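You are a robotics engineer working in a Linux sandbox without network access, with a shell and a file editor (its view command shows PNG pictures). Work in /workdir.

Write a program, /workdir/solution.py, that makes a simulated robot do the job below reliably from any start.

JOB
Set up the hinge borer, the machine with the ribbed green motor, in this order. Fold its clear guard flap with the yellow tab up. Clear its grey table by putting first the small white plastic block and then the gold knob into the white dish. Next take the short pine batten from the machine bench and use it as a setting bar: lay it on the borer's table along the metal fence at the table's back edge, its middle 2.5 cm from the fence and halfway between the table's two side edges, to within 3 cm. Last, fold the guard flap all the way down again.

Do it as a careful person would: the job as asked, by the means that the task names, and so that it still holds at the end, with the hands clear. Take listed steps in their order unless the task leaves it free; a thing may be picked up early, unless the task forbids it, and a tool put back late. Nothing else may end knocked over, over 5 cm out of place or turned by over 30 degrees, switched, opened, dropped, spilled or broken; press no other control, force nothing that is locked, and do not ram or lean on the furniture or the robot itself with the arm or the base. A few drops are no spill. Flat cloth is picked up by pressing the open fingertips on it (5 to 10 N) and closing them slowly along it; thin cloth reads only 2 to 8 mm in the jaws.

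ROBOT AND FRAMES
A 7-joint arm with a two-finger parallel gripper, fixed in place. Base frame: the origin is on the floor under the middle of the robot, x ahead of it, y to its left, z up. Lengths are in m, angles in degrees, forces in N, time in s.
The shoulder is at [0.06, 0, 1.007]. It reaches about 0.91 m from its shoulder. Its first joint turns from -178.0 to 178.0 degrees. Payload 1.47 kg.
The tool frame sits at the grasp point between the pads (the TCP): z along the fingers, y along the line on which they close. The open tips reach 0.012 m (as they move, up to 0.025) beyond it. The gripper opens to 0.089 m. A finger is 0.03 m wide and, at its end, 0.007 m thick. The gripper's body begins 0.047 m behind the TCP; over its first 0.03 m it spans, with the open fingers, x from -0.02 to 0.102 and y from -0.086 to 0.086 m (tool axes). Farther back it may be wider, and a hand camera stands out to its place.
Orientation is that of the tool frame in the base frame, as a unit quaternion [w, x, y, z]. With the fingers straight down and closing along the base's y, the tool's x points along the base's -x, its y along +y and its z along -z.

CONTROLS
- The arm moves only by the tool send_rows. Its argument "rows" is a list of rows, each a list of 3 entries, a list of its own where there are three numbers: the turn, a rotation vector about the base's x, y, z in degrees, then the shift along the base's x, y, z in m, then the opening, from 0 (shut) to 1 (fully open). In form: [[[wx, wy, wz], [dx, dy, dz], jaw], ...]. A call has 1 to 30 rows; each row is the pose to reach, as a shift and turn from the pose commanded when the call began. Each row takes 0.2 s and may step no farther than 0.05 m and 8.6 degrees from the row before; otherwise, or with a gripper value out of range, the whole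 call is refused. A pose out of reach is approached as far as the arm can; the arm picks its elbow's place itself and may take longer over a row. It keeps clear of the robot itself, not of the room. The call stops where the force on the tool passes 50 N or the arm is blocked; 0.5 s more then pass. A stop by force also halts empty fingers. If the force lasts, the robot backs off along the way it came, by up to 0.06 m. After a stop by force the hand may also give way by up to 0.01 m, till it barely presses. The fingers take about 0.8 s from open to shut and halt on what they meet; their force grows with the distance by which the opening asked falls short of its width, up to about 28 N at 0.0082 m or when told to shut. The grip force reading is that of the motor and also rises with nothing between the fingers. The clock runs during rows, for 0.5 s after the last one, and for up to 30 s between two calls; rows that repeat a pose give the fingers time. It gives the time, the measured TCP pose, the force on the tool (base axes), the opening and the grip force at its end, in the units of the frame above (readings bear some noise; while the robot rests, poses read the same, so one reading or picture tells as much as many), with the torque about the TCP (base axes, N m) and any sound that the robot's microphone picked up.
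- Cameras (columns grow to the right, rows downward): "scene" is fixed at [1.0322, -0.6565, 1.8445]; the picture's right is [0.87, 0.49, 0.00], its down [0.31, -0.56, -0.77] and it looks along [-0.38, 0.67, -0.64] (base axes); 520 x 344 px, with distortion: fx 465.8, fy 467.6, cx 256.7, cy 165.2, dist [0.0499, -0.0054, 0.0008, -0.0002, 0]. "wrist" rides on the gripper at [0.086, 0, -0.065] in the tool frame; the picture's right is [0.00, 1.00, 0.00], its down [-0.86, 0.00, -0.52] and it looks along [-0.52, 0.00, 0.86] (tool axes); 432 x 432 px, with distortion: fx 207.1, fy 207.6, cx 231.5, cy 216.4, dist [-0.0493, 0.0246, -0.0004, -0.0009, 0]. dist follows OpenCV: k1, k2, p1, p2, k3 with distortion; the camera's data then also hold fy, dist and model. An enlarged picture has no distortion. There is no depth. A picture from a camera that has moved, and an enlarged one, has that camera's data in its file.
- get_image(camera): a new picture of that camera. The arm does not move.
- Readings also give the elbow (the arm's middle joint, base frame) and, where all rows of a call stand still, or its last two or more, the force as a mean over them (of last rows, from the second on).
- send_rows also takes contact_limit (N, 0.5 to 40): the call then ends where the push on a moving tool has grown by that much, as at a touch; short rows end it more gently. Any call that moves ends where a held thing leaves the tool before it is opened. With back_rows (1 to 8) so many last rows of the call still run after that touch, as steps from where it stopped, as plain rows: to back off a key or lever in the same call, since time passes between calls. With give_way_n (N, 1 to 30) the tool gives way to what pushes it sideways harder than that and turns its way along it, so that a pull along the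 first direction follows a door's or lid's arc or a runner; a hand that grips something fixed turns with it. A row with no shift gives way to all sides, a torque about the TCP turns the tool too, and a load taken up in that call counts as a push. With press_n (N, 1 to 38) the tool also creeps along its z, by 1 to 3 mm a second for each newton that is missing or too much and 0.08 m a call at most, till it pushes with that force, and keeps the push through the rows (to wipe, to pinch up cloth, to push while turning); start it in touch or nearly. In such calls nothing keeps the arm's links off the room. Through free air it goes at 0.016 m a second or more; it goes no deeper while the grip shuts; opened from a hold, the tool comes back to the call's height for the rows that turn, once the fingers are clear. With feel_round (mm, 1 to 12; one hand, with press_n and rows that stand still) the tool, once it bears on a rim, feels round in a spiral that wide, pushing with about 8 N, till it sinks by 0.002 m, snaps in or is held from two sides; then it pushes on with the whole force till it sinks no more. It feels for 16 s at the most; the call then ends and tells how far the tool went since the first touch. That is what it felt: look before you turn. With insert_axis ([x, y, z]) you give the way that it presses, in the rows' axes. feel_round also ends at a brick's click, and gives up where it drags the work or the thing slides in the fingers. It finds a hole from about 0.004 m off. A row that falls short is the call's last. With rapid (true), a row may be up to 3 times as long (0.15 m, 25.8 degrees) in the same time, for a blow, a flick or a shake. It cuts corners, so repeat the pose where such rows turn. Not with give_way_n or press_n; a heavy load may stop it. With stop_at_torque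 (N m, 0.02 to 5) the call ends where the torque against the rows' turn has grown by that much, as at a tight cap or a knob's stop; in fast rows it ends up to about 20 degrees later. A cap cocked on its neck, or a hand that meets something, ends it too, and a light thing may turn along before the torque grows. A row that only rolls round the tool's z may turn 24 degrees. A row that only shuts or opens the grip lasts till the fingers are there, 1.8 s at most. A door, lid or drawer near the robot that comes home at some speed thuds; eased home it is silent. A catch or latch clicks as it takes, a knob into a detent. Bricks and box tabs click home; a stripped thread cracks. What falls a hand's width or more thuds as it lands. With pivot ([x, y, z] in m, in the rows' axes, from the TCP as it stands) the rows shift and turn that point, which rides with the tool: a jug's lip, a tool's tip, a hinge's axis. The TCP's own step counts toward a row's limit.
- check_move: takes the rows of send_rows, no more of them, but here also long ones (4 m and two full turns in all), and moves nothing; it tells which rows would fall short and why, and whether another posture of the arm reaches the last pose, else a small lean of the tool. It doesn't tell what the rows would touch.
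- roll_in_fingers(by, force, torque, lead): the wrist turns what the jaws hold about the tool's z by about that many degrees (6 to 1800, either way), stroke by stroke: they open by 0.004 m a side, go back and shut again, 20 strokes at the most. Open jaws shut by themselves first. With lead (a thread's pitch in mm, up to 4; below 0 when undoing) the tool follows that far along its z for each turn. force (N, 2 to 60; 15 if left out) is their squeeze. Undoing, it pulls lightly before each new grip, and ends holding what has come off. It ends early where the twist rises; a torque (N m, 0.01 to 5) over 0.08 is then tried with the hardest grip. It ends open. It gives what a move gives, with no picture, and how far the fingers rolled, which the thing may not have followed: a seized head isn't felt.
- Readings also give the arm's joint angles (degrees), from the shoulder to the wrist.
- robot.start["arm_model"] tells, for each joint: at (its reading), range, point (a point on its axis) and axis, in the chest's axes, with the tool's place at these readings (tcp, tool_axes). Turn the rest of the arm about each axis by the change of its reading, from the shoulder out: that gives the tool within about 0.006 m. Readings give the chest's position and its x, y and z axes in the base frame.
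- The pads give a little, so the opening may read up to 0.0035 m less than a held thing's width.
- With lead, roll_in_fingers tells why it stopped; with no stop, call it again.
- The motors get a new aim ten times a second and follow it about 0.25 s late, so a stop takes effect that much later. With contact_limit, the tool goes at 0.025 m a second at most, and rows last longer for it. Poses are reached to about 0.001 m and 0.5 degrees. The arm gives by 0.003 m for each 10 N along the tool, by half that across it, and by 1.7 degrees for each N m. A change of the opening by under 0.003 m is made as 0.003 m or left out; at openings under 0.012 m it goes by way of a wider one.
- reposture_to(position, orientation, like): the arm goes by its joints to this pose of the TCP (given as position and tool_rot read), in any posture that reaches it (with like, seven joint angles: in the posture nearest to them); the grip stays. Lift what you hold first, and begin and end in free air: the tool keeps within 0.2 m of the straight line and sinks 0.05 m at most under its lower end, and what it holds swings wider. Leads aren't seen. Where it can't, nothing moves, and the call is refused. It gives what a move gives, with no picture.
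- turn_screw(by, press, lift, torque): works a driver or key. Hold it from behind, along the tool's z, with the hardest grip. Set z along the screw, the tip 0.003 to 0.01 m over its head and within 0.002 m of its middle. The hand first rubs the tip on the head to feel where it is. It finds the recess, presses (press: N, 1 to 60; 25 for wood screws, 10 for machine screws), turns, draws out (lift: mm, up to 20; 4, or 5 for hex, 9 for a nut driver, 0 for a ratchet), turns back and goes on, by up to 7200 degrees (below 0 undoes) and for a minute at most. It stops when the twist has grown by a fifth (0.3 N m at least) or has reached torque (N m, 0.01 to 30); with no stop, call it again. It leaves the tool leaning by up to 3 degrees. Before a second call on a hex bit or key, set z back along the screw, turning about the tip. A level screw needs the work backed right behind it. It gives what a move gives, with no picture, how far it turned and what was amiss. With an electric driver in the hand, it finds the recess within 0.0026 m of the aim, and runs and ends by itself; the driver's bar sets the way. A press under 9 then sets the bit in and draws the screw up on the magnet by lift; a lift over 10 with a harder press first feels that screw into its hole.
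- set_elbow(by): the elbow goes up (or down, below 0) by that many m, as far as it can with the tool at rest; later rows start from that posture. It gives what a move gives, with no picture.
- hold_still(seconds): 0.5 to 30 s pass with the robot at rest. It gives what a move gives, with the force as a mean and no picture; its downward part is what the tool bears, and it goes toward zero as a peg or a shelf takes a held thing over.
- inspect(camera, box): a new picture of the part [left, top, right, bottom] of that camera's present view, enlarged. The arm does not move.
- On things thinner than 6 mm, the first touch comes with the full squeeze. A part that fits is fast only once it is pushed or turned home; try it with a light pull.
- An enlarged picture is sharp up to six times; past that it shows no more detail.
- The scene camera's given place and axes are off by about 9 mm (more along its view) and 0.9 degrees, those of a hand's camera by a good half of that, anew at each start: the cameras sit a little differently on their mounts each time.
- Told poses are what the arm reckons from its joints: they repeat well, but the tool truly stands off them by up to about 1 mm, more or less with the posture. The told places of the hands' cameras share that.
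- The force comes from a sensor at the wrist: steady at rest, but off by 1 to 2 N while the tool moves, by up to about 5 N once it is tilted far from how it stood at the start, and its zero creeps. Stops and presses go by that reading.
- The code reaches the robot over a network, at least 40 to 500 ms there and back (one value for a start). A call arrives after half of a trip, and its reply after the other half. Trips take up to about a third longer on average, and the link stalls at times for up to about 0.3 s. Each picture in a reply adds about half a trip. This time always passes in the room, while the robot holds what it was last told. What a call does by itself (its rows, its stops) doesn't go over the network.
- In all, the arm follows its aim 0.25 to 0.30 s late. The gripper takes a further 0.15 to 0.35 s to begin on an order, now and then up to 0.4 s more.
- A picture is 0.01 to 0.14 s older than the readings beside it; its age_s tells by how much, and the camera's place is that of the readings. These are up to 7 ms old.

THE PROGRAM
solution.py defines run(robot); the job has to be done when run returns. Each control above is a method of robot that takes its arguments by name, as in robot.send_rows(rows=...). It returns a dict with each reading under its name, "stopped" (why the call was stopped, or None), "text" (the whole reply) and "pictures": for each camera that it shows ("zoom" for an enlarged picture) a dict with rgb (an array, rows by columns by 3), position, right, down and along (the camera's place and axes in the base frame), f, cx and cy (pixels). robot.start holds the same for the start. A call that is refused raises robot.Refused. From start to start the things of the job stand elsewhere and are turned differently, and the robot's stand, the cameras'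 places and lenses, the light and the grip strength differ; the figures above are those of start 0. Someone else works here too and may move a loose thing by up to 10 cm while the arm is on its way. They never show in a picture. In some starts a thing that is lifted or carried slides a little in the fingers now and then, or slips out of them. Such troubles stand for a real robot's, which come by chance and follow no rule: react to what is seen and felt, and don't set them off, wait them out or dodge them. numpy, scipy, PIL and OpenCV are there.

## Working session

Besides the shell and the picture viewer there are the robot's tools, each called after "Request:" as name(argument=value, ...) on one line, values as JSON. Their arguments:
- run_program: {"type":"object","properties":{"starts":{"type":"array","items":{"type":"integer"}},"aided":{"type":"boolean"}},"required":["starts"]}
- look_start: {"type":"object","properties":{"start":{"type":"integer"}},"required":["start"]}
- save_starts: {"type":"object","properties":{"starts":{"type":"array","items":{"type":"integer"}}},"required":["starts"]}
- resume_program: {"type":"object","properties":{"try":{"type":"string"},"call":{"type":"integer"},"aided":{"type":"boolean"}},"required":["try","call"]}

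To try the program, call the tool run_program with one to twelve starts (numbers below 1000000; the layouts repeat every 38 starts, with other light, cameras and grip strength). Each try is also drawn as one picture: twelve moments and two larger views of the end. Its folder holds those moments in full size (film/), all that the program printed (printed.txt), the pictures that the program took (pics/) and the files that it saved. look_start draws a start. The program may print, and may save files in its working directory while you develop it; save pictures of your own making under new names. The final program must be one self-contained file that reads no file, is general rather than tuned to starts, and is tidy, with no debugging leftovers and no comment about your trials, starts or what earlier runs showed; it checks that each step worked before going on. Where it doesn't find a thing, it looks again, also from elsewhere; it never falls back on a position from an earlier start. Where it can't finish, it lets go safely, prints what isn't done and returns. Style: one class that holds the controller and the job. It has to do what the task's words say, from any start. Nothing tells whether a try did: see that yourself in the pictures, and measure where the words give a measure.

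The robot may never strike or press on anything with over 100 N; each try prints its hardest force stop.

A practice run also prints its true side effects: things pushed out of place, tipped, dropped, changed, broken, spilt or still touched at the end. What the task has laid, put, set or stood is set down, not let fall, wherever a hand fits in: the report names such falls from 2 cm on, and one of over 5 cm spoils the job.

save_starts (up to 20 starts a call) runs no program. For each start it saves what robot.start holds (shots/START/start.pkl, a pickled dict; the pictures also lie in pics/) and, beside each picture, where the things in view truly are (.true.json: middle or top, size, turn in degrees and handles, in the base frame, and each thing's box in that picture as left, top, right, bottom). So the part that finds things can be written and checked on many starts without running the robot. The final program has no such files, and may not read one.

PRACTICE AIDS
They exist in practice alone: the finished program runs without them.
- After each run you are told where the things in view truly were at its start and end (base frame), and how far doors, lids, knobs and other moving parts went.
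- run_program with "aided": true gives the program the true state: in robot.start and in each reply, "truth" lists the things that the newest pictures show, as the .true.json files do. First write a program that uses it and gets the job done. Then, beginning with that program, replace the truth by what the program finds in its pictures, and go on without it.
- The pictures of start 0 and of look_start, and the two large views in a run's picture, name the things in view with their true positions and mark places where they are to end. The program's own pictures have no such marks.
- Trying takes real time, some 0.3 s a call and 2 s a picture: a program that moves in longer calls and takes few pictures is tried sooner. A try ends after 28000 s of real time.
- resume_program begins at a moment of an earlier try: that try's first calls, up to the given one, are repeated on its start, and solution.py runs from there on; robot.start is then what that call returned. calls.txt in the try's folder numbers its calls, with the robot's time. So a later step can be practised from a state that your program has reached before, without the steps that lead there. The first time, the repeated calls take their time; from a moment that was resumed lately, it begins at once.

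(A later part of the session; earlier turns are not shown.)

```bash
cd /workdir; cat src/e_job.py
```

```text
    # ---------------------------------------------------------------- the guard

    def guard_path(self, start, end, low_pitch, high_pitch):
        """The way in to the tab, along its arc, and out. The tab turns a little between the pads."""
        arc = []
        for angle in np.linspace(start, end, int(abs(end - start) / 6) + 2):
            axes = aim(0, np.interp(angle, (0, GUARD_UP), (low_pitch, high_pitch)))
            grip = HINGE + turn("y", angle) @ (TAB_GRIP - HINGE)
            arc.append((grip - axes @ (-0.005, 0, tip_reach(0.05) - 0.006), axes))
        return [moved(arc[0], -0.035 * arc[0][1][:, 2]), *arc, moved(arc[-1], -0.035 * arc[-1][1][:, 2])]

    def fold_guard(self, goal):
        """Pinch the yellow tab by its ends and lead the guard to its stop."""
        for attempt in range(4):
            end = goal + 2 + 2 * attempt if goal else -6 - 2 * attempt
            self.set_jaws(0.072)
            plan = self.choose((abs(low - 82) / 40 + abs(high - 45) / 40,
                                lambda pitches=(low, high): (0.0, self.guard_path(self.guard, end, *pitches), None))
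                               for low in (74, 78, 82, 88) for high in (40, 45, 52))
            if not plan or not self.go_to_start(*plan[:2]):
                continue
            way_in, *arc, way_out = plan[0]
            if self.glide(arc[:1], 0.005, contact_limit=6) and abs(self.set_jaws(0.038) - 0.05) < 0.006:
                self.glide(arc[1:], 0.007)
            else:
                way_out = way_in
            self.set_jaws(0.072)
            self.glide([moved(self.pose, -0.035 * way_out[1][:, 2])], 0.01)
            self.guard = self.measure_guard(goal)
            if abs(self.guard - goal) < 2.5:
                return
        raise RuntimeError("the guard is not folded " + ("up" if goal else "down"))

    # ---------------------------------------------------------------- taking things

    def floor_under(self, name):
        return self.things[name][0][2] - SIZES[name][2] / 2

    def ways_out(self, pose, width, **options):
        """The roomiest way in two legs from a pose into free air: (room, far pose, near pose)."""
        back = -pose[1][:, 2]
        level = unit(back * (1, 1, 0)) if back[2] < 0.95 else -AHEAD
        firsts = [0.035 * back, 0.035 * UP] + [0.04 * level + 0.003 * UP] * int(back[2] < 0.8)
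        rooms = [self.path_room([pose, moved(pose, leg)], width, **options) for leg in firsts]
        near = moved(pose, firsts[int(np.argmax(np.minimum(rooms, 0.015)))])
        best = (-1.0, None)
        for leg in (0.04 * UP, 0.05 * back, -0.06 * AHEAD + 0.02 * UP, 0.06 * level + 0.02 * UP,
                    -0.07 * AHEAD, 0.06 * LEFT + 0.02 * UP, -0.06 * LEFT + 0.02 * UP, -0.12 * AHEAD + 0.02 * UP):
            far = moved(near, leg)
            room = min(self.path_room([near, far], width, **options), 0.015,
                       self.path_room([far], width) - 0.008)
            if room > best[0] + 0.001:
                best = (room, far)
        return min(max(rooms), best[0]), best[1], near

    def grip_pose(self, point, floor, width, heading, pitch, roll, setback=0.0):
        """The pose that has a point between the pads, with their lowest corner just over the floor.

        With a setback of 0 the point lies in the pads' middle, with 1 at their far edge.
        """
        axes, tilt = aim(heading, pitch, roll), np.radians(pitch)
        rise = point[2] - floor - 0.0025
        behind = rise * np.tan(tilt)
        before = min(rise / max(np.tan(tilt), 1e-6), 0.03 / np.cos(tilt) - behind)
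        corner = point - rise * UP - (before - behind + setback * (before + behind)) / 2 * turn("z", heading)[:, 0]
        return corner + 0.015 * aim(heading, pitch)[:, 0] - tip_reach(width) * axes[:, 2], axes

    def small_grips(self, name):
        """Grips on the block or the knob: (cost, pose, width held, width to come in with)."""
        (centre, axes), floor = self.things[name], self.floor_under(name)
        point = np.array([*centre[:2], floor + 0.008])
        if name == "knob":
            lines = [(heading, 0.026, 0.0) for heading in range(-180, 180, 15)]
        else:
            lines = [(heading_of(axes) + side + skew, width, cost + abs(skew) / 12)
                     for side, width, cost in ((0, 0.042, 0), (180, 0.042, 0), (90, 0.02, 0.3), (270, 0.02, 0.3))
                     for skew in (0, -12, 12)]
        return [(cost + pitch / 70 + setback * 1.5 + (0.024 - play) * 50,
                 self.grip_pose(point, floor, width, heading, pitch, roll, setback), width, width + play)
                for (heading, width, cost), (pitch, roll), setback, play in product(
                    lines, [(0, 0), *product((12, 24, 35, 44), (0, 180)), (55, 0), (61, 0), (66, 0)],
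                    (0.0, 0.3, 0.55), (0.024, 0.014))]

    def open_grips(self, name, grips):
        """The grips that have room, each with the cost of being tight added."""
        places, axes = stack(grip[1] for grip in grips)
        widths = np.array([grip[2:4] for grip in grips])
        room = np.zeros(len(grips))
        for held, wide in np.unique(widths, axis=0):
            same = (widths == (held, wide)).all(1)
            room[same] = np.minimum(
                self.hand_room(places[same], axes[same], wide, close=(*TOPS, name)),
                self.hand_room(places[same], axes[same], held, close=TOPS, without=(name,)))
        return [(grip[0] + tightness(gap), *grip[1:]) for grip, gap in zip(grips, room) if gap > LEAST_GAP]

    def plan_small_pick(self, name):
        def make(pose, held, wide):
            room, far, near = self.ways_out(pose, wide, close=(*TOPS, name))
            return (tightness(room), [far, near, pose], (held, wide)) if room > LEAST_GAP else None

        return self.choose((cost, lambda grip=grip: make(*grip))
                           for cost, *grip in self.open_grips(name, self.small_grips(name)))

    def correction(self, name, planned):
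        """Look at a thing again; give how far and how many degrees it is off where it was planned for."""
        if not self.look(name):
            return None
        centre, axes = self.things[name]
        twist = 0.0 if name in ("knob", "dish") else wrap(heading_of(axes) - heading_of(planned[1]), 180)
        return centre - planned[0], twist

    def take(self, name, path, posture, held, wide):
        """Come in by a path (far, near, grip, ...), looking on the way, and grip; tell if it holds."""
        planned, (far, near, grip) = self.things[name], path[:3]
        self.set_jaws(wide)
        if not self.go_to_start(path, posture):
            return False
        off = self.correction(name, planned)
        if off is None or np.linalg.norm(off[0]) < 0.005:
            self.glide([near], 0.012)
            off = self.correction(name, planned)
        if off is not None and np.linalg.norm(off[0]) < 0.005 and abs(off[1]) < 6:
            swing = turn("z", off[1])
            grip = (planned[0] + off[0] + swing @ (grip[0] - planned[0]), swing @ grip[1])
            if self.path_room([grip], wide, close=(*TOPS, name)) > 0.001:
                self.glide([moved(grip, near[0] - path[2][0]), grip], 0.005, contact_limit=5)
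                if np.linalg.norm(self.pose[0] - grip[0]) < 0.004:
                    if held - 0.012 < self.set_jaws(0.0) < held + 0.008:
                        (centre, axes), (place, tool) = self.things[name], self.pose
                        self.held = (name, (centre - place) @ tool * (1, 0, 1), tool.T @ axes)
                        return True
                    self.set_jaws(wide)
                self.glide([near], 0.008)
        self.glide([far], 0.012)
        return False

    def still_held(self):
        """Whether the jaws still have the load; if not, note where it was lost."""
        if self.reading["opening"] > 0.006:
            return True
        (name, centre, axes), (place, tool) = self.held, self.pose
        self.things.pop(name, None)
        self.last_seen[name], self.held = place + tool @ centre, None
        return False

    def carry(self, path, step=0.02):
        """Take the load along a path; tell whether it got there."""
        arrived = self.glide(path, step)
        return self.still_held() and arrived

    def set_down(self, depth, force):
        """Lower the load until it rests, and open the jaws a little."""
        self.glide([moved(self.pose, -depth * UP)], 0.0025, contact_limit=force)
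        if self.still_held():
            (name, centre, axes), (place, tool) = self.held, self.pose
            self.things[name] = (place + tool @ centre, turn("z", heading_of(tool @ axes)))
            self.last_seen[name], self.held = self.things[name][0], None
            self.set_jaws(self.reading["opening"] + RELEASE)

    # ---------------------------------------------------------------- pushing things

    def pusher_pose(self, axes, point, floor, direction):
        """The pose in which the shut hand hangs just over the floor, its tips' leading low corner at a point."""
        lowest = min((corners(shape) @ axes.T)[:, 2].min() for shape in hand_boxes(0.0))
        tips = np.array(list(product((-0.015, 0.015), (-0.007, 0.007), (tip_reach(0.0),)))) @ axes.T
        tips = tips[np.argsort(tips[:, 2])[:2]]
        lead = tips[tips @ direction > (tips @ direction).max() - 0.002].mean(0)
        return (point - lead) * (1, 1, 0) + (floor + 0.0022 - lowest) * UP, axes

    def shove(self, name, strokes, force):
        """Push a thing with the shut fingers along the cheapest of the strokes (cost, poses, its new place)."""
        def make(poses, goal):
            leave = moved(poses[-1], -0.012 * unit((poses[-1][0] - poses[-2][0]) * (1, 1, 0)))
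            room = self.path_room(poses, 0.0, close=TOPS, without=(name,))
            if room < LEAST_GAP:
                return None
            way_in = self.ways_out(poses[0], 0.0, close=(*TOPS, name))
            way_out = self.ways_out(leave, 0.0, close=TOPS, without=(name,))
            room = min(room, way_in[0], way_out[0])
            return (tightness(room), [*way_in[1:], *poses, leave, *way_out[:0:-1]], goal) if room > LEAST_GAP else None

        planned = self.things[name]
        self.set_jaws(0.0)
        plan = self.choose((cost, lambda stroke=stroke: make(*stroke)) for cost, *stroke in strokes)
        if not plan or not self.go_to_start(*plan[:2]):
            return False
        far, near, start, *stroke, leave, out, free = plan[0]
        off = self.correction(name, planned)
        if off is not None and np.linalg.norm(off[0]) > 0.006:
            return True
        self.glide([near], 0.012)
        if self.glide([start], 0.005, contact_limit=5):
            done = self.glide(stroke, 0.005, contact_limit=force)
            self.last_seen[name], self.things[name] = plan[2], (plan[2], planned[1])
            if done:
                self.glide([leave, out, free], 0.012)
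                return True
            self.glide([moved(self.pose, leave[0] - stroke[-1][0]), start], 0.012)
        self.glide([near, far], 0.012)
        return True

    def sweep_out(self, name):
        """Push a small thing that no grip reaches to where one does."""
        (centre, axes), floor = self.things[name], self.floor_under(name)
        strokes = []
        for side, slant, distance in product((1, -1), (0, 12), (0.05, 0.08, 0.11)):
            direction = turn("z", side * (90 + slant))[:, 0]
            goal = centre + distance * direction
            if not self.can_slide(name, [(place + 0.002 * UP, axes) for place in (centre + 0.01 * direction, goal + 0.01 * direction)]):
                continue
            self.things[name] = (goal, axes)
            ease = min((grip[0] for grip in self.open_grips(name, self.small_grips(name)[::2])), default=None)
            self.things[name] = (centre, axes)
            if ease is None:
                continue
            rear = centre - direction * (0.013 if name == "knob" else np.abs(direction @ axes) @ SIZES[name] / 2)
            for (pitch, roll, cost), beyond in product(((56, 90, 0.0), (56, -90, 0.0), (65, 40 * side, 1.0)), (0.004, 0.001)):
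                pose = self.pusher_pose(aim(side * slant, pitch, roll), rear + beyond * AHEAD, floor, direction)
                strokes.append((ease + cost + distance * 5 - beyond * 100,
                                [moved(pose, -0.009 * direction), moved(pose, distance * direction)], goal))
        return self.shove(name, strokes, 8)

    def can_slide(self, name, slide):
        """Whether a thing can slide between two poses without meeting another or leaving its top."""
        places, axes = sample_path(slide)
        world = stack(self.obstacles((name, "bench")).values())
        half = np.array(SIZES[name]) * ((0.35, 0.35, 0.5) if name == "knob" else 0.5)
        one, other = np.indices((len(places), len(world[0]))).reshape(2, -1)
        gaps = box_gaps((places[one], axes[one], np.tile(half, (len(one), 1))), tuple(item[other] for item in world))
        return gaps.min() > 0.001 and top_at(places[-1], 0.02) == top_at(places[0], 0.0)

    # ---------------------------------------------------------------- the block and the knob

    def in_dish(self, name):
        return (np.linalg.norm((self.things[name][0] - self.things["dish"][0])[:2]) < 0.042
                and self.things[name][0][2] < BENCH_Z + 0.04)

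    def dish_turns(self):
        """Orientations in which the hand might come to the dish, the most natural first."""
        place, tool = self.pose
        before, after = heading_to(self.shoulder, place), heading_to(self.shoulder, self.things["dish"][0])
        pitch = np.degrees(np.arccos(np.clip(-tool[2, 2], -1, 1)))
        level = unit(np.cross(-UP, tool[:, 2]))
        turns = []
        for swing, upright, lean in product(range(-180, 180, 20), {0, 15 * (pitch // 30), 15 * (pitch // 15)}, (0, 15, 30)):
            final = (turn("z", after) @ turn("y", -lean) @ turn("z", swing - before)
                     @ Rotation.from_rotvec(-upright * level, degrees=True).as_matrix() @ tool)
            turns.append((abs(swing) / 100 + (upright + lean > 0) * 0.7 + (upright + lean) / 40, final))
        return sorted(turns, key=lambda option: option[0])

    def dish_path(self, final):
        """The way down to where the load hangs just over a free part of the dish's floor: (cost, path, None)."""
        (name, centre, axes), width = self.held, self.reading["opening"]
        shapes = [(centre, axes, np.array(SIZES[name]) / 2), *hand_boxes(width)[len(HAND_PARTS):]]
        lowest = min((corners(shape) @ final[2]).min() for shape in shapes)
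        rest = (self.things["dish"][0] - final @ centre) * (1, 1, 0) + (DISH_FLOOR - lowest) * UP
        if name == "block":
            spots = [side * 0.012 * unit(np.cross((final @ axes)[:, 1], UP)) for side in (1, -1)]
        else:
            spots = [radius * turn("z", angle)[:, 0] for radius in (0.017, 0.021) for angle in range(0, 360, 20)]
        offsets = np.array([spot + height * UP for spot, height in product(spots, (0.006, 0.010, 0.014, 0.018))])
        near = {"load": self.held, "close": (*TOPS, "dish")}
        room = self.hand_room(rest + offsets, np.tile(final, (len(offsets), 1, 1)), width + RELEASE, **near)
        costs = offsets[:, 2] * 150 + [tightness(2 * gap) if gap > LEAST_GAP else np.inf for gap in room]
        pose = (rest + offsets[np.argmin(costs)], final)
        path = [moved(pose, 0.045 * UP), pose]
        return (costs.min(), path, None) if costs.min() < np.inf and self.path_room(path, width, **near) > LEAST_GAP else None

    def carry_to_dish(self):
        """Bring the load over the dish, low and straight if the arm allows; give the pose to let it down to."""
        width, here, turns = self.reading["opening"], self.pose, self.dish_turns()
        need = min(0.012, self.path_room([here], width, load=self.held) - 0.001)
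        best = (np.inf,)
        for cost, final in turns:
            made = cost + 1.0 < best[0] and self.dish_path(final)
            if made and cost + made[0] < best[0]:
                over, pose = made[1]
                height = max(here[0][2], pose[0][2] + TABLE_Z - DISH_FLOOR + 0.025)
                high = (np.array([*pose[0][:2], height]), final)
                lane = (np.array([min(here[0][0], -0.11), here[0][1], height]), here[1])
                routes = [[high, over], [lane, high, over], [lane, (high[0] * (0, 1, 1) - 0.15 * AHEAD, final), over]]
                for route in [[over]] * int(np.linalg.norm(here[0] - over[0]) < 0.12) + routes:
                    if self.path_room([here, *route], width, load=self.held) > need and self.can_glide([*route, pose]):
                        best = (cost + made[0], route, pose)
                        break
        if best[0] < np.inf:
            return best[2] if self.carry(best[1]) else None
        plan = self.choose((cost, lambda final=final: self.dish_path(final)) for cost, final in turns)
        return plan[0][1] if plan and self.travel(plan[1]) and self.still_held() else None

    def put_down_in_dish(self):
        """Carry the load to the dish, make sure that the dish is still there, and set it down."""
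        for _ in range(5):
            planned = self.things["dish"]
            pose = self.carry_to_dish()
            if not self.held:
                return
            off = self.correction("dish", planned) if pose else None
            if off is None:
                self.find("dish")
            elif np.linalg.norm(off[0]) < 0.008:
                if self.carry([moved(pose, off[0] + 0.004 * UP)], 0.01):
                    self.set_down(0.02, 3)
                    self.glide([moved(self.pose, 0.02 * UP), moved(self.pose, 0.07 * UP)], 0.012)
            if not self.held:
                return
        raise RuntimeError("the dish cannot be reached")

    def put_in_dish(self, name):
        self.find(name)
        for _ in range(10):
            if self.in_dish(name):
                return
            plan = self.plan_small_pick(name)
            if not plan:
                self.sweep_out(name)
            elif self.take(name, plan[0], plan[1], *plan[2]):
                far, near, grip = plan[0]
                if self.carry([moved(self.pose, 0.003 * UP), near, far], 0.008) or self.held:
                    self.put_down_in_dish()
            self.find(name)
        raise RuntimeError(f"the {name} is not in the dish")

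    # ---------------------------------------------------------------- the batten

    def batten_grips(self):
        """Grips across the batten: (cost, pose, width held, width to come in with).

        A hand that leans to the side rolls the batten a little as it shuts.
        """
        (centre, axes), floor = self.things["batten"], self.floor_under("batten")
        grips = []
        for side, (pitch, roll), wide, depth, lean in product(
                (0, 180), [(0, 0), *product((15, 28), (0, 180)), (40, 0), (52, 0)], (0.062, 0.048), (0.023, 0.017), (0, -10, 10, -20, 20)):
            place, tool = self.grip_pose(centre + 0.003 * UP, floor + 0.0255 - depth, 0.034, heading_of(axes) + side, pitch, roll)
            tilt = Rotation.from_rotvec(lean * axes[:, 0], degrees=True).as_matrix()
            grips += [(abs(offset) * 22 + pitch / 60 + (0.062 - wide) * 40 + (depth < 0.02) * 0.4 + abs(lean) / 12,
                       (centre + tilt @ (place - centre) + offset * axes[:, 0], tilt @ tool), 0.034, wide)
                      for offset in np.linspace(-0.1, 0.1, 11)]
        return grips

    def batten_route(self, grip):
        """Ways for the gripped batten to the front of the borer's table, as paths of the tool."""
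        centre, axes = self.things["batten"]
        high = TABLE_Z + 0.018 + SIZES["batten"][2] / 2

        def tool(x, y, z, swing=0.0):
            return np.array([x, y, z]) + turn("z", swing) @ (grip[0] - centre), turn("z", swing) @ grip[1]

        first = wrap(90 - heading_of(axes), 180)
        swings = (first, first - 180 * np.sign(first)) if abs(first) > 45 else (first,)
        for x, (back, lane), swing in product((-0.115, -0.14), ((0, None), (0, -0.37), (0.05, -0.37), (0.12, -0.37)), swings):
            x0, y0 = max(centre[0] - back, min(centre[0], x)), centre[1] if lane is None else lane
            yield [tool(*centre[:2], centre[2] + 0.005), tool(x0, y0, centre[2] + 0.008), tool(x0, y0, high),
                   tool(min(x0, x), y0, high), tool(x, 0.0, high, swing), tool(x, 0.0, high - 0.012, swing)]

    def plan_batten_pick(self):
        centre, axes = self.things["batten"]

        def make(pose, held, wide):
            room, far, near = self.ways_out(pose, wide, close=(*TOPS, "batten"))
            load = ("batten", (centre - pose[0]) @ pose[1], pose[1].T @ axes)
            best = None
            for route in self.batten_route(pose) if room > LEAST_GAP else ():
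                gap = min(room, self.path_room(route, held, load=load, close=TOPS))
                if gap > LEAST_GAP and (not best or tightness(gap) < best[0] - 0.2):
                    path = [far, near, pose, *route, moved(route[-1], 0.06 * UP)]
                    if self.plan_posture(path):
                        best = (tightness(gap), path, (held, wide))
                        if best[0] < 0.2:
                            break
            return best

        return self.choose((cost, lambda grip=grip: make(*grip))
                           for cost, *grip in self.open_grips("batten", self.batten_grips()))

    def move_batten_to_table(self, plan):
        if not self.take("batten", plan[0], plan[1], *plan[2]):
            return
        planned, *route, _ = plan[0][2:]
        place, tool = self.pose
        route = [moved(pose, (place - planned[0]) * (1, 1, 0)) for pose in route[:3]] + route[3:]
        if self.carry(route[:3], 0.01) and self.carry(route[3:], 0.02) or self.held:
            self.set_down(0.12, 7)
        _, far, near = self.ways_out(self.pose, self.reading["opening"], close=TOPS, without=("batten",))
        self.glide([near, far], 0.012)

    def drag_batten(self):
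        """Slide the batten to where the fingers fit round it, with the fingertips pressed on its top."""
        centre, axes = self.things["batten"]
        options = []
        for dx, dy in product((0.0, -0.04, -0.08, -0.12, 0.04), np.arange(-0.08, 0.081, 0.01)):
            shift = np.array([dx, dy, 0.0])
            self.things["batten"] = (centre + shift, axes)
            slide = [(centre + 0.002 * UP + share * shift, axes) for share in (0.2, 1.1)]
            if np.linalg.norm(shift) > 0.015 and self.can_slide("batten", slide):
                ease = min((grip[0] for grip in self.open_grips("batten", self.batten_grips()[::2])), default=None)
                if ease is not None:
                    options.append((ease + np.linalg.norm(shift) * 6, shift))
        self.things["batten"] = (centre, axes)

        def make(shift, tool, spot):
            tips = np.vstack([corners(shape) for shape in hand_boxes(0.0)[len(HAND_PARTS):]]) @ tool.T
            lowest = tips[tips[:, 2] < tips[:, 2].min() + 0.001].mean(0)
            press = (centre + spot + SIZES["batten"][2] / 2 * UP - lowest, tool)
            path = [moved(press, 0.05 * UP), press, moved(press, shift), moved(press, shift + 0.05 * UP)]
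            room = self.path_room(path, 0.0, close=TOPS, without=("batten",))
            return (tightness(room), path, None) if room > LEAST_GAP else None

        across = axes[:, 1] * np.sign(axes[1, 1])
        tools = [(pitch / 50 + abs(along) * 30 + abs(aside) * 40, aim(heading_of(axes) + side, pitch, roll),
                  along * axes[:, 0] + aside * across)
                 for side, pitch, roll, along, aside in product(
                     (0, 180), (0, 15, 28, 40), (90, -90), (0.0, -0.02, 0.02), (0.0, -0.006, -0.011, 0.006))]
        self.set_jaws(0.0)
        plan = self.choose((cost + more, lambda way=(shift, tool, spot): make(*way))
                           for cost, shift in sorted(options, key=lambda option: option[0])[:5] for more, tool, spot in tools)
        if not plan or not self.go_to_start(*plan[:2]):
            return
        off = self.correction("batten", (centre, axes))
        if off is not None and np.linalg.norm(off[0]) > 0.006:
            return
        _, press, end, _ = plan[0]
        self.glide([moved(press, 0.008 * UP)], 0.012)
        if not self.glide([moved(press, -0.006 * UP)], 0.002, contact_limit=3):
            down = moved(self.pose, -0.003 * UP)
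            self.glide([down, down, moved(down, end[0] - press[0])], 0.004)
            self.last_seen["batten"] = centre + end[0] - press[0]
        self.glide([moved(self.pose, 0.05 * UP)], 0.012)

    def push_batten(self):
        """Slide the batten, which lies along the fence's direction, back to its place."""
        centre, _ = self.things["batten"]
        stations = np.linspace(centre[0] - 0.018, BATTEN_GOAL[0], 6)
        strokes = []
        for first, last, roll in product((52, 42, 30, 18, 8), (54, 50), (90, -90)):
            pitches = np.interp(stations, (-0.13, 0.02), (first, last))
            faces = stations - SIZES["batten"][1] / 2 - 0.014 * np.cos(np.radians(pitches))
            strokes.append(((52 - first) / 30 + (54 - last) / 20,
                            [self.pusher_pose(aim(0, pitch, roll), np.array([x, centre[1], 0.0]), TABLE_Z, AHEAD)
                             for x, pitch in zip(faces, pitches)], np.array([BATTEN_GOAL[0], *centre[1:]])))
        return self.shove("batten", strokes, 9)

    def lay_batten(self):
        self.find("batten")
        for _ in range(12):
            centre, axes = self.things["batten"]
            skew, off = abs(wrap(heading_of(axes) - 90, 180)), centre[:2] - BATTEN_GOAL
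            on_table = centre[2] > TABLE_Z
            if on_table and skew < 4 and abs(off[0]) < 0.01 and abs(off[1]) < 0.02:
                return
            if on_table and abs(off[1]) < (0.012 if centre[0] < -0.06 else 0.02) and skew < (6 if centre[0] < -0.06 else 25):
                self.push_batten()
            else:
                plan = self.plan_batten_pick()
                if plan:
                    self.move_batten_to_table(plan)
                else:
                    self.drag_batten()
            self.find("batten")
        raise RuntimeError("the batten does not lie along the fence")

    # ---------------------------------------------------------------- the job

    def run(self):
        self.survey()
        self.fold_guard(GUARD_UP)
        self.put_in_dish("block")
        self.put_in_dish("knob")
        self.lay_batten()
        self.fold_guard(0.0)
```

```bash
cd /workdir; cat dev/aid.py dev/dbg.py dev/edit.py dev/show.py dev/cam.py dev/fit1.py dev/ovl.py; cat dev/fake.py
```

```text
class Aided(BorerSetup):
    def sync(self, names=None):
        for k, v in self.robot.true_things().items():
            if (names is None or k in names) and not (self.held and self.held[0] == k): self.things[k] = v
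    def snap(self, scene=False):
        r = self.robot.get_image(camera='wrist'); seen = {t['name'] for t in r['truth']}
        if scene: seen |= {t['name'] for t in self.robot.get_image(camera='scene')['truth']}
        return seen
    def survey(self):
        self.origin, self.axes = self.robot.true_frame(); self.sync()
        self.margin = 0.03
        for target, rolls, side in (((-0.02, -0.40, 0.89), (180,), 0), ((-0.02, -0.05, 0.94), (180,), 0), ((0.0, 0.1, 0.94), (0,), -20), ((0.0, -0.15, 0.94), (0,), 20)):
            print('VIEW', self.go_to_view(np.array(target), 0.36, 25, side, rolls), desc(self.pose)); self.snap(); self.margin = 0.01
        self.margin = 0.0
    def measure_guard(self, goal):
        self.snap(True); g = self.robot.truth['hinge borer guard']['now']; print('GUARD', g); return g
    def look(self, name):
        self.snap(); self.sync([name]); return True
    def find(self, name):
        if name == 'batten' or name not in self.last_seen: self.go_to_view(self.last_seen.get(name, self.things[name][0]), 0.3)
        self.snap(True); self.sync()
        full = dict(block='corner block', knob='door knob', dish='trinket dish', batten='pine batten')[name]
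        print('FIND', name, self.things[name][0], round(heading_of(self.things[name][1])), 'tilt', self.robot.truth[full]['tilt'])
    def take(self, name, path, *a):
        print('TAKE', name, desc(path[2]), a[1:]); r = super().take(name, path, *a); print('TOOK', r); return r
def desc(pose):
    p,R=pose;z=R[:,2];pit=np.degrees(np.arccos(np.clip(-z[2],-1,1)));h=np.degrees(np.arctan2(z[1],z[0])) if pit>1 else heading_of(R)
    roll=heading_of(aim(h,pit).T@R);return f'h{h:.0f}/p{pit:.0f}/r{roll:.0f}'
def run(robot):
    s = Spy(robot); j = Aided(s); s.job = j
    try: j.run(); print('DONE')
    except RuntimeError as e: print('FAILED', e)
    finally: s.save()


# ---- development wrapper (not part of the solution) ----
import pickle, time
np.set_printoptions(precision=4, suppress=True, linewidth=200)
class Spy:
    def __init__(s, robot, verbose=True):
        s.r = robot; s.start = robot.start; s.Refused = robot.Refused; s.job = None; s.n = 0; s.truth = {}; s.pics = []; s.verbose = verbose
        s.eat(robot.start)
    def eat(s, r):
        for t in r.get('truth') or []: s.truth[t['name']] = t
    def __getattr__(s, name):
        f = getattr(s.r, name)
        def g(**kw):
            s.n += 1
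            try: r = f(**kw)
            except s.Refused as e:
                print(s.n, name, 'REFUSED', e); raise
            s.eat(r); j = s.job
            if name in ('get_image', 'inspect'):
                P = dict(r['pictures']['zoom' if name == 'inspect' else kw['camera']], cam=kw['camera'], n=s.n, truth=r.get('truth'), reading={k: v for k, v in j.reading.items() if k not in ('pictures', 'text', 'truth')}, guard=j.guard, held=j.held, o=j.origin, Rm=j.axes, mount=j.mount.copy(), things=dict(j.things), alltruth=dict(s.truth), width=j.width)
                s.pics.append(P)
            elif 'position' in r and s.verbose:
                old = j.reading; j.reading = r; p, R = j.pose; j.reading = old
                extra = {k: v for k, v in kw.items() if k not in ('rows', 'position', 'orientation', 'like')}
                dq = np.abs(np.array(kw['like']) - r['joint angles']).max().round(1) if 'like' in kw else ''
                snd = [l for l in r['text'].split('\n') if l.split(':')[0] not in ('time','position','tool_rot','contact_force','moment','opening','grasp_force','joint angles','elbow','chest position','chest axes','joints allow a turn about the tool\'s z of','stopped')]
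                print(s.n, name[:4], f"t{r['time']:.0f}", p, 'z', R[:, 2].round(2), 'F', (np.array(r['contact_force']) @ j.axes).round(1), 'op', r['opening'], r['grasp_force'], 'q', np.round(r['joint angles']).astype(int).tolist(), dq, extra or '', (r['stopped'] or '')[:60], [l for l in snd if not l.startswith(('stopped','mean force'))] or '')
            return r
        return g
    def true_frame(s):
        tb = s.truth['hinge borer table']
        return np.array([*tb['top'][:2], 0.]), turn('z', tb['yaw'] + 90)
    def true_things(s):
        j = s.job; out = {}
        for n, k in (('corner block', 'block'), ('door knob', 'knob'), ('trinket dish', 'dish'), ('pine batten', 'batten')):
            if n in s.truth:
                t = s.truth[n]; out[k] = ((np.array(t['centre']) - j.origin) @ j.axes, j.axes.T @ turn('z', t['yaw']))
        return out
    def save(s): pickle.dump(s.pics, open('log.pkl', 'wb'))
def aided(robot):
    s = Spy(robot); j = BorerSetup(s); s.job = j
    j.origin, j.axes = s.true_frame(); j.things = s.true_things()
    return s, j

def to(j, path):
    pl = j.plan_posture(path)
    if pl is None: print('NO PLAN', path[0][0]); return False
    ok = j.travel(pl[0])
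    if not ok: print('NO TRAVEL')
    return ok
def touch(j, d, L, tag):
    p, R = j.pose; j.glide([(p + L * np.array(d, float), R)], 0.0012, contact_limit=2.5); pp = j.pose[0]
    print('==TOUCH', tag, pp, bool(j.reading['stopped']), 'model', {k: round(float(v), 4) for k, v in j.gaps(hand_boxes(j.reading['opening']), pp[None], j.pose[1][None]).items() if v < .012})
    j.glide([(p, R)], 0.005)
import re
class F:
    def __init__(s,p): s.p=p;s.s=open(p).read()
    def __enter__(s): return s
    def __exit__(s,*a):
        if a[0] is None: open(s.p,'w').write(s.s)
    def rep(s,a,b,n=1):
        assert s.s.count(a)>=1,('missing',a);assert n is None or s.s.count(a)==n,(s.s.count(a),a);s.s=s.s.replace(a,b)
    def sub(s,name,new):
        m=re.search(r'    def '+name+r'\(.*?(?=\n    def |\n    @|\n    # -----|\n\n\ndef |\Z)',s.s,re.S);assert m,name
        s.s=s.s[:m.start()]+(new.strip('\n')+'\n' if new.strip() else '')+s.s[m.end()+(0 if new.strip() else 1):]
    def fun(s,name,new):
        m=re.search(r'\ndef '+name+r'\(.*?(?=\n\n\n|\n*\Z)',s.s,re.S);assert m,name
        s.s=s.s[:m.start()]+('\n'+new.strip('\n') if new.strip() else '')+s.s[m.end()+(0 if new.strip() else 2):]
import sys;sys.path.insert(0,'dev')
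import pickle,cv2,numpy as np
from sheet import sheet
L=pickle.load(open(sys.argv[1]+'/log.pkl','rb'));ims=[]
sel=[int(a) for a in sys.argv[2:]]
for P in L:
    if P['cam']=='wrist' and (not sel or P['n'] in sel):
        im=P['rgb'][:,:,::-1].copy();cv2.putText(im,str(P['n']),(5,25),0,.8,(0,0,255),2);ims.append(im)
sheet(ims[:20],5 if len(ims)>12 else 4 if len(ims)>6 else 3,380 if len(ims)>12 else 432 if len(ims)>6 else 600)
from base import *
from scipy.optimize import least_squares
class Cam:
    "camera in the machine frame, with an error e=(rotvec, shift) in camera axes"
    def __init__(s,P,e=np.zeros(6)):
        R=P['Rm'].T@np.c_[P['right'],P['down'],P['along']]
        U,_,V=np.linalg.svd(R);R=U@V
        s.p=(P['position']-P['o'])@P['Rm']+R@e[3:]; s.R=R@Rot.from_rotvec(e[:3]).as_matrix()
        s.K=np.array([[P['f'],0,P['cx']],[0,P.get('fy',P['f']),P['cy']],[0,0,1.]]); s.d=np.array(P.get('dist',np.zeros(5)),float); s.P=P
    def proj(s,X):
        c=(np.atleast_2d(X)-s.p)@s.R; z=np.maximum(c[:,2],1e-3); x,y=c[:,0]/z,c[:,1]/z; r=np.minimum(x*x+y*y,2.5);k1,k2,p1,p2,k3=s.d
        g=1+k1*r+k2*r*r
        return np.c_[(x*g+2*p1*x*y+p2*(r+2*x*x))*s.K[0,0]+s.K[0,2],(y*g+p1*(r+2*y*y)+2*p2*x*y)*s.K[1,1]+s.K[1,2]]
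    def ray(s,uv):
        n=cv2.undistortPoints(np.array(uv,float).reshape(-1,1,2),s.K,s.d).reshape(-1,2)
        return np.c_[n,np.ones(len(n))]@s.R.T
    def hit(s,uv,val,ax=2):
        d=s.ray(uv);return s.p+d*((val-s.p[ax])/d[:,ax])[:,None]
def tri(cams,uvs):
    A=np.zeros((3,3));b=np.zeros(3)
    for c,uv in zip(cams,uvs):
        d=c.ray(uv)[0];d/=np.linalg.norm(d);M=np.eye(3)-np.outer(d,d);A+=M;b+=M@c.p
    return np.linalg.solve(A,b)
from cam import *
from ovl import BOX,draw
from sheet import sheet
from scipy.ndimage import map_coordinates
L=pickle.load(open('runs/005_start14/log.pkl','rb'));e=np.load('dev/e14.npy')
par=dict(xf=-.178,yl=.29,yr=-.29,x0=.10,x1=.12,zf=.965,xb=-.26,yb=.43,sx=.052,sy0=.2,sy1=.22,sz=.962,tx=-.012,ty0=-.02,ty1=.02,tz=1.054,tzb=1.048,fy0=-.059,fy1=.059,fz=1.04,
dx=-.05,dy=-.46,dy1=-.81,dz=1.05,dzb=1.03,zt=.94,hy0=-.065,hy1=.065,hz=1.105,hx=.02)
def edges(p):
    g=type('g',(),p);z=g.zt
    return dict(front=((g.xf,-.28,z),(g.xf,.28,z)),left=((-.17,g.yl,z),(.09,g.yl,z)),right=((-.17,g.yr,z),(.09,g.yr,z)),
    foot=((g.x0,-.28,z),(g.x0,.19,z)),ftop=((g.x0,-.28,g.zf),(g.x0,.28,g.zf)),fback=((g.x1,-.28,g.zf),(g.x1,.28,g.zf)),
    bench=((g.xb,-.8,.88),(g.xb,.3,.88)),benchl=((0,g.yb,.88),(.3,g.yb,.88)),
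    s0=((.056,g.sy0,g.sz),(.096,g.sy0,g.sz)),s1=((.056,g.sy1,g.sz),(.096,g.sy1,g.sz)),s2=((g.sx,.203,g.sz),(g.sx,.217,g.sz)),
    t0=((g.tx,-.017,g.tzb),(g.tx,.017,g.tzb)),t1=((-.009,g.ty0,1.051),(.007,g.ty0,1.051)),t2=((-.009,g.ty1,1.051),(.007,g.ty1,1.051)),t3=((.0105,-.017,g.tz),(.0105,.017,g.tz)),
    f0=((.012,g.fy0,1.05),(.012,g.fy0,1.1)),f1=((.012,g.fy1,1.05),(.012,g.fy1,1.1)),f2=((.012,-.055,g.fz),(.012,-.025,g.fz)),f3=((.012,.055,g.fz),(.012,.025,g.fz)),
    d0=((g.dx,-.47,g.dz),(g.dx,-.8,g.dz)),d1=((-.04,g.dy,g.dz),(.09,g.dy,g.dz)),d2=((-.04,g.dy1,g.dz),(.09,g.dy1,g.dz)),d3=((g.dx,-.47,g.dzb),(g.dx,-.8,g.dzb)),
    h0=((.04,g.hy0,g.hz),(.15,g.hy0,g.hz)),h1=((.04,g.hy1,g.hz),(.15,g.hy1,g.hz)))
def blocked(c,P):
    out=np.zeros(len(P),bool);d=c.p-P
    for b in BOX.values():
        lo=np.array(b[::2])+.003;hi=np.array(b[1::2])-.003
        if (hi<lo).any(): lo,hi=lo-.002,hi+.002
        t0=(lo-P)/d;t1=(hi-P)/d
        a=np.minimum(t0,t1).max(1);bb=np.maximum(t0,t1).min(1)
        out|=(a<bb)&(a>0.02)&(a<1)
    return out
E0=edges(par);N={k:int(np.linalg.norm(np.subtract(*v))/(.01 if k[0] not in 'st' else .003))+2 for k,v in E0.items()}
def pts(p): return np.vstack([np.linspace(*v,N[k]) for k,v in edges(p).items()])
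D=np.vstack([np.tile(np.subtract(*v)/np.linalg.norm(np.subtract(*v)),(N[k],1)) for k,v in E0.items()]);name=np.array([k for k in E0 for _ in range(N[k])])
Z=[P for i,P in enumerate(L) if i%5]
for it,W in enumerate((8,6,4,3,3)):
    M=[];X=pts(par)
    for P in Z:
        c=Cam(P,e);uv=c.proj(X);t=c.proj(X+D*.001)-uv;t/=np.linalg.norm(t,axis=1)[:,None]+1e-9;n=t[:,::-1]*[1,-1]
        n0=(c.ray(uv)@c.R); hand=(n0[:,1]>.18)&(np.abs(n0[:,0])>.33)|(n0[:,1]>.6)
        ok=(uv>12).all(1)&(uv<420).all(1)&~blocked(c,X)&~hand&((X-c.p)@c.R[:,2]>.03)
        i=np.where(ok)[0]
        if not len(i): continue
        im=np.log(cv2.GaussianBlur(P['rgb'].astype(np.float32),(0,0),.8)+10);s=np.arange(-W,W+.01,.25)
        Q=uv[i,None,None]+s[None,:,None,None]*n[i,None,None]+np.arange(-3,4)[None,None,:,None]*t[i,None,None]
        v=np.stack([map_coordinates(im[:,:,k],[Q[...,1],Q[...,0]],order=1).mean(2) for k in range(3)],-1)
        g=np.linalg.norm(v[:,4:]-v[:,:-4],axis=-1);k=g.argmax(1);good=(g.max(1)>.05)&(k>0)&(k<g.shape[1]-1)
        i=i[good];M.append((P,i,uv[i]+n[i]*s[k[good]+2,None],n[i]))
    keys=list(par);p0=np.array([par[k] for k in keys])
    def f(x):
        X=pts(dict(zip(keys,x[6:])))
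        return np.concatenate([((Cam(P,x[:6]).proj(X[i])-uv)*n).sum(1) for P,i,uv,n in M]+[(x[6:]-p0)*100])
    r=least_squares(f,np.r_[e,p0],loss='cauchy',f_scale=.7,x_scale=.001);e=r.x[:6];par=dict(zip(keys,r.x[6:]))
print(e,{k:round(float(v),4) for k,v in par.items()})
nm=np.concatenate([name[i] for _,i,_,_ in M]);res=r.fun[:len(nm)]
print({k:(int((nm==k).sum()),round(float(np.median(np.abs(res[nm==k]))),2)) for k in E0 if (nm==k).any()})
np.save('dev/e14.npy',e)
from cam import *
from sheet import sheet
BOX=dict(table=(-.177,.10,-.29,.29,.925,.94),fence=(.10,.128,-.29,.29,.94,.965),head=(.02,.2,-.07,.07,1.105,1.175),
flap=(.0105,.0135,-.06,.06,1.048,1.105),tab=(-.010,.03,-.025,.025,1.047,1.055),stop=(.046,.1,.2,.225,.942,.965),
sw=(.145,.22,-.275,-.165,.91,1.08),dt=(-.055,.15,-.81,-.46,1.03,1.05),db=(-.09,.3,-.75,-.51,.88,.915),bench=(-.258,.47,-2,.423,.84,.88),
black=(-.2,-.08,.33,.40,.88,.98),motor=(.02,.136,-.058,.058,1.175,1.38),bit=(.06,.096,-.018,.018,1.02,1.105),
dfence=(.1,.12,-.81,-.46,1.05,1.09),dstop=(.05,.1,-.52,-.49,1.05,1.08),dguard=(-.08,.02,-.69,-.57,1.24,1.265),dhead=(0,.35,-.71,-.55,1.32,1.55),dquill=(.01,.09,-.67,-.59,1.12,1.32))
def draw(c,boxes,sc=2,col=(255,0,255)):
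    im=cv2.resize(c.P['rgb'][:,:,::-1],None,fx=sc,fy=sc,interpolation=cv2.INTER_CUBIC).copy()
    for b in boxes:
        V=np.array([[b[i],b[2+j],b[4+k]] for i in(0,1) for j in(0,1) for k in(0,1)])
        for i in range(8):
            for bit in(1,2,4):
                if not i&bit:
                    n=int(np.linalg.norm(V[i]-V[i|bit])/0.01)+2
                    P=np.linspace(V[i],V[i|bit],n);P=P[(P-c.p)@c.R[:,2]>.03]
                    if len(P)>1: cv2.polylines(im,[np.round(((c.proj(P)+.5)*sc-.5)*16).clip(-1e6,1e6).astype(np.int32)],False,col,1,cv2.LINE_AA,4)
    return im
def start(i,cam='scene'):
    import json
    s=pickle.load(open(f'shots/{i}/start.pkl','rb'));T={}
    for c in ('scene','wrist'):
        for t in json.load(open(f'shots/{i}/pics/000_{c}.true.json'))['things']: T.setdefault(t['name'],t)
    tb=T['hinge borer table']
    return dict(s['pictures'][cam],Rm=Rz(tb['yaw']+90),o=np.array([*tb['top'][:2],0]))
if __name__=='__main__':
    L=pickle.load(open('runs/005_start14/log.pkl','rb'));e=np.load('dev/e14.npy')
    sheet([draw(Cam(L[i],e),BOX.values(),1.5) for i in (5,8,15,25,35,40)],3,648)
"""Kinematic stand-in: checks that the planner finds a way for every layout."""
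import sys,json,pickle,time,numpy as np
src=''.join(open(f'src/{n}.py').read() for n in ('a_head','c_motion','d_view','e_job'))
exec(compile(src,'sol','exec'))
open('/tmp/sol_fake.py','w').write(src)
np.set_printoptions(precision=3,suppress=True,linewidth=200)
class Fake:
    class Refused(Exception): pass
    def __init__(s,i):
        s.start=pickle.load(open(f'shots/{i}/start.pkl','rb'));s.T={}
        for c in ('scene','wrist'):
            for t in json.load(open(f'shots/{i}/pics/000_{c}.true.json'))['things']: s.T.setdefault(t['name'],t)
        s.q=np.array(s.start['joint angles']);s.w=.089;s.n=0;s.nrep=0;s.minroom=1
    def read(s,stopped=None):
        j=s.j;_,p,R,_=j.chain(s.q[None]);x,y,z,w=Rotation.from_matrix(j.axes@R[0]).as_quat()
        return {'position':j.origin+j.axes@p[0],'tool_rot':[w,x,y,z],'joint angles':s.q.copy(),'opening':s.w,'stopped':stopped}
    def send_rows(s,rows,contact_limit=None):
        j=s.j;p0,R0=j.pose;s.n+=1;fn=sys._getframe(2).f_code.co_name
        for w,d,jaw in rows:
            p=p0+np.array(d)@j.axes;R=Rotation.from_rotvec(np.array(w)@j.axes,degrees=True).as_matrix()@R0
            q,miss=j.reach(s.q[None],p,R,3)
            if miss[0]>.003: s.log.append(f'SHORT({fn})');return s.read('short')
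            s.q=q[0];s.minroom=min(s.minroom,j.arm_room(q)[0])
            if fn=='set_down' and j.held and contact_limit:
                n,c,a=j.held;cc=p+R@c;fl=DISH_FLOOR if n!='batten' else top_at(cc)
                if corners((cc,R@a,np.array(SIZES[n])/2))[:,2].min()<=fl: return s.read('touch')
            if fn=='drag_batten' and contact_limit and d[2]<-.007: return s.read('touch')
        if len(rows)==3 and not np.any(rows[0][1]):
            s.w=jaw*.089
            if fn=='fold_guard' and jaw<.5: s.w=.05
            if fn=='take' and jaw==0: s.w=sys._getframe(2).f_locals['held']
        return s.read()
    def reposture_to(s,position,orientation,like): s.q=np.array(like);s.nrep+=1;return s.read()
def desc(pose):
    p,R=pose;z=R[:,2];pit=np.degrees(np.arccos(np.clip(-z[2],-1,1)));h=np.degrees(np.arctan2(z[1],z[0])) if pit>1 else heading_of(R)
    roll=heading_of(aim(h,pit).T@R);return f'h{h:.0f}/p{pit:.0f}/r{roll:.0f}'
class J(BorerSetup):
    def survey(s): pass
    def measure_guard(s,g): return g
    def look(s,n): return True
    def find(s,n):
        if n in s.last_seen and n=='batten':
            c=s.last_seen[n].copy();c[2]=(TABLE_Z if c[2]>.93 else BENCH_Z)+.014;s.things[n]=(c,s.things[n][1])
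    def take(s,name,path,posture,held,wide):
        off=(path[2][0]-s.things[name][0])@s.things[name][1][:,0]
        s.robot.log.append(f"{name}[{desc(path[2])} w{held*1e3:.0f}/{wide*1e3:.0f} gap{s.path_room(path[:3],wide,close=(*TOPS,name))*1e3:.0f}"+(f' off{off*1e3:.0f}]' if name=='batten' else ']'))
        return super().take(name,path,posture,held,wide)
    def set_down(s,*a):
        s.robot.log.append(f'>{desc(s.pose)}');super().set_down(*a)
    def sweep_out(s,n): 
        r=super().sweep_out(n);s.robot.log.append(f'SWEEP{r and s.things[n][0][:2]}')
        if not r: raise RuntimeError('sweep')
    def drag_batten(s): 
        super().drag_batten();s.robot.log.append(f"DRAG{s.last_seen.get('batten')}")
        if 'batten' not in s.last_seen: raise RuntimeError('drag')
    def push_batten(s): r=super().push_batten();s.robot.log.append(f'push{r}');return r
    def travel(s,g):
        r=super().travel(g)
        if not r: s.robot.log.append('NOROUTE')
        elif s.held: s.robot.log.append('jointcarry')
        return r
def make(i,jitter=None):
    f=Fake(i);j=J(f);f.j=j;f.log=[];tb=f.T['hinge borer table'];j.origin=np.array([*tb['top'][:2],0.]);j.axes=turn('z',tb['yaw']+90)
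    j.things['knob']=(np.array([0,.15,.9525]),np.eye(3))
    for n,k in (('corner block','block'),('door knob','knob'),('trinket dish','dish'),('pine batten','batten')):
        if n in f.T: j.things[k]=((np.array(f.T[n]['centre'])-j.origin)@j.axes,j.axes.T@turn('z',f.T[n]['yaw']))
    return f,j
def one(i):
    f,j=make(i);t=time.time()
    try: j.run();res='ok'
    except RuntimeError as e: res='FAIL '+str(e)
    return f"{i} {res} {time.time()-t:.0f}s rep{f.nrep} room{f.minroom*1e3:.0f} "+' '.join(f.log)[:330]
if __name__=='__main__':
    from multiprocessing import Pool
    with Pool(2) as p:
        for r in p.imap(one,[int(a) for a in sys.argv[1:]] or range(38)): print(r,flush=True)
```

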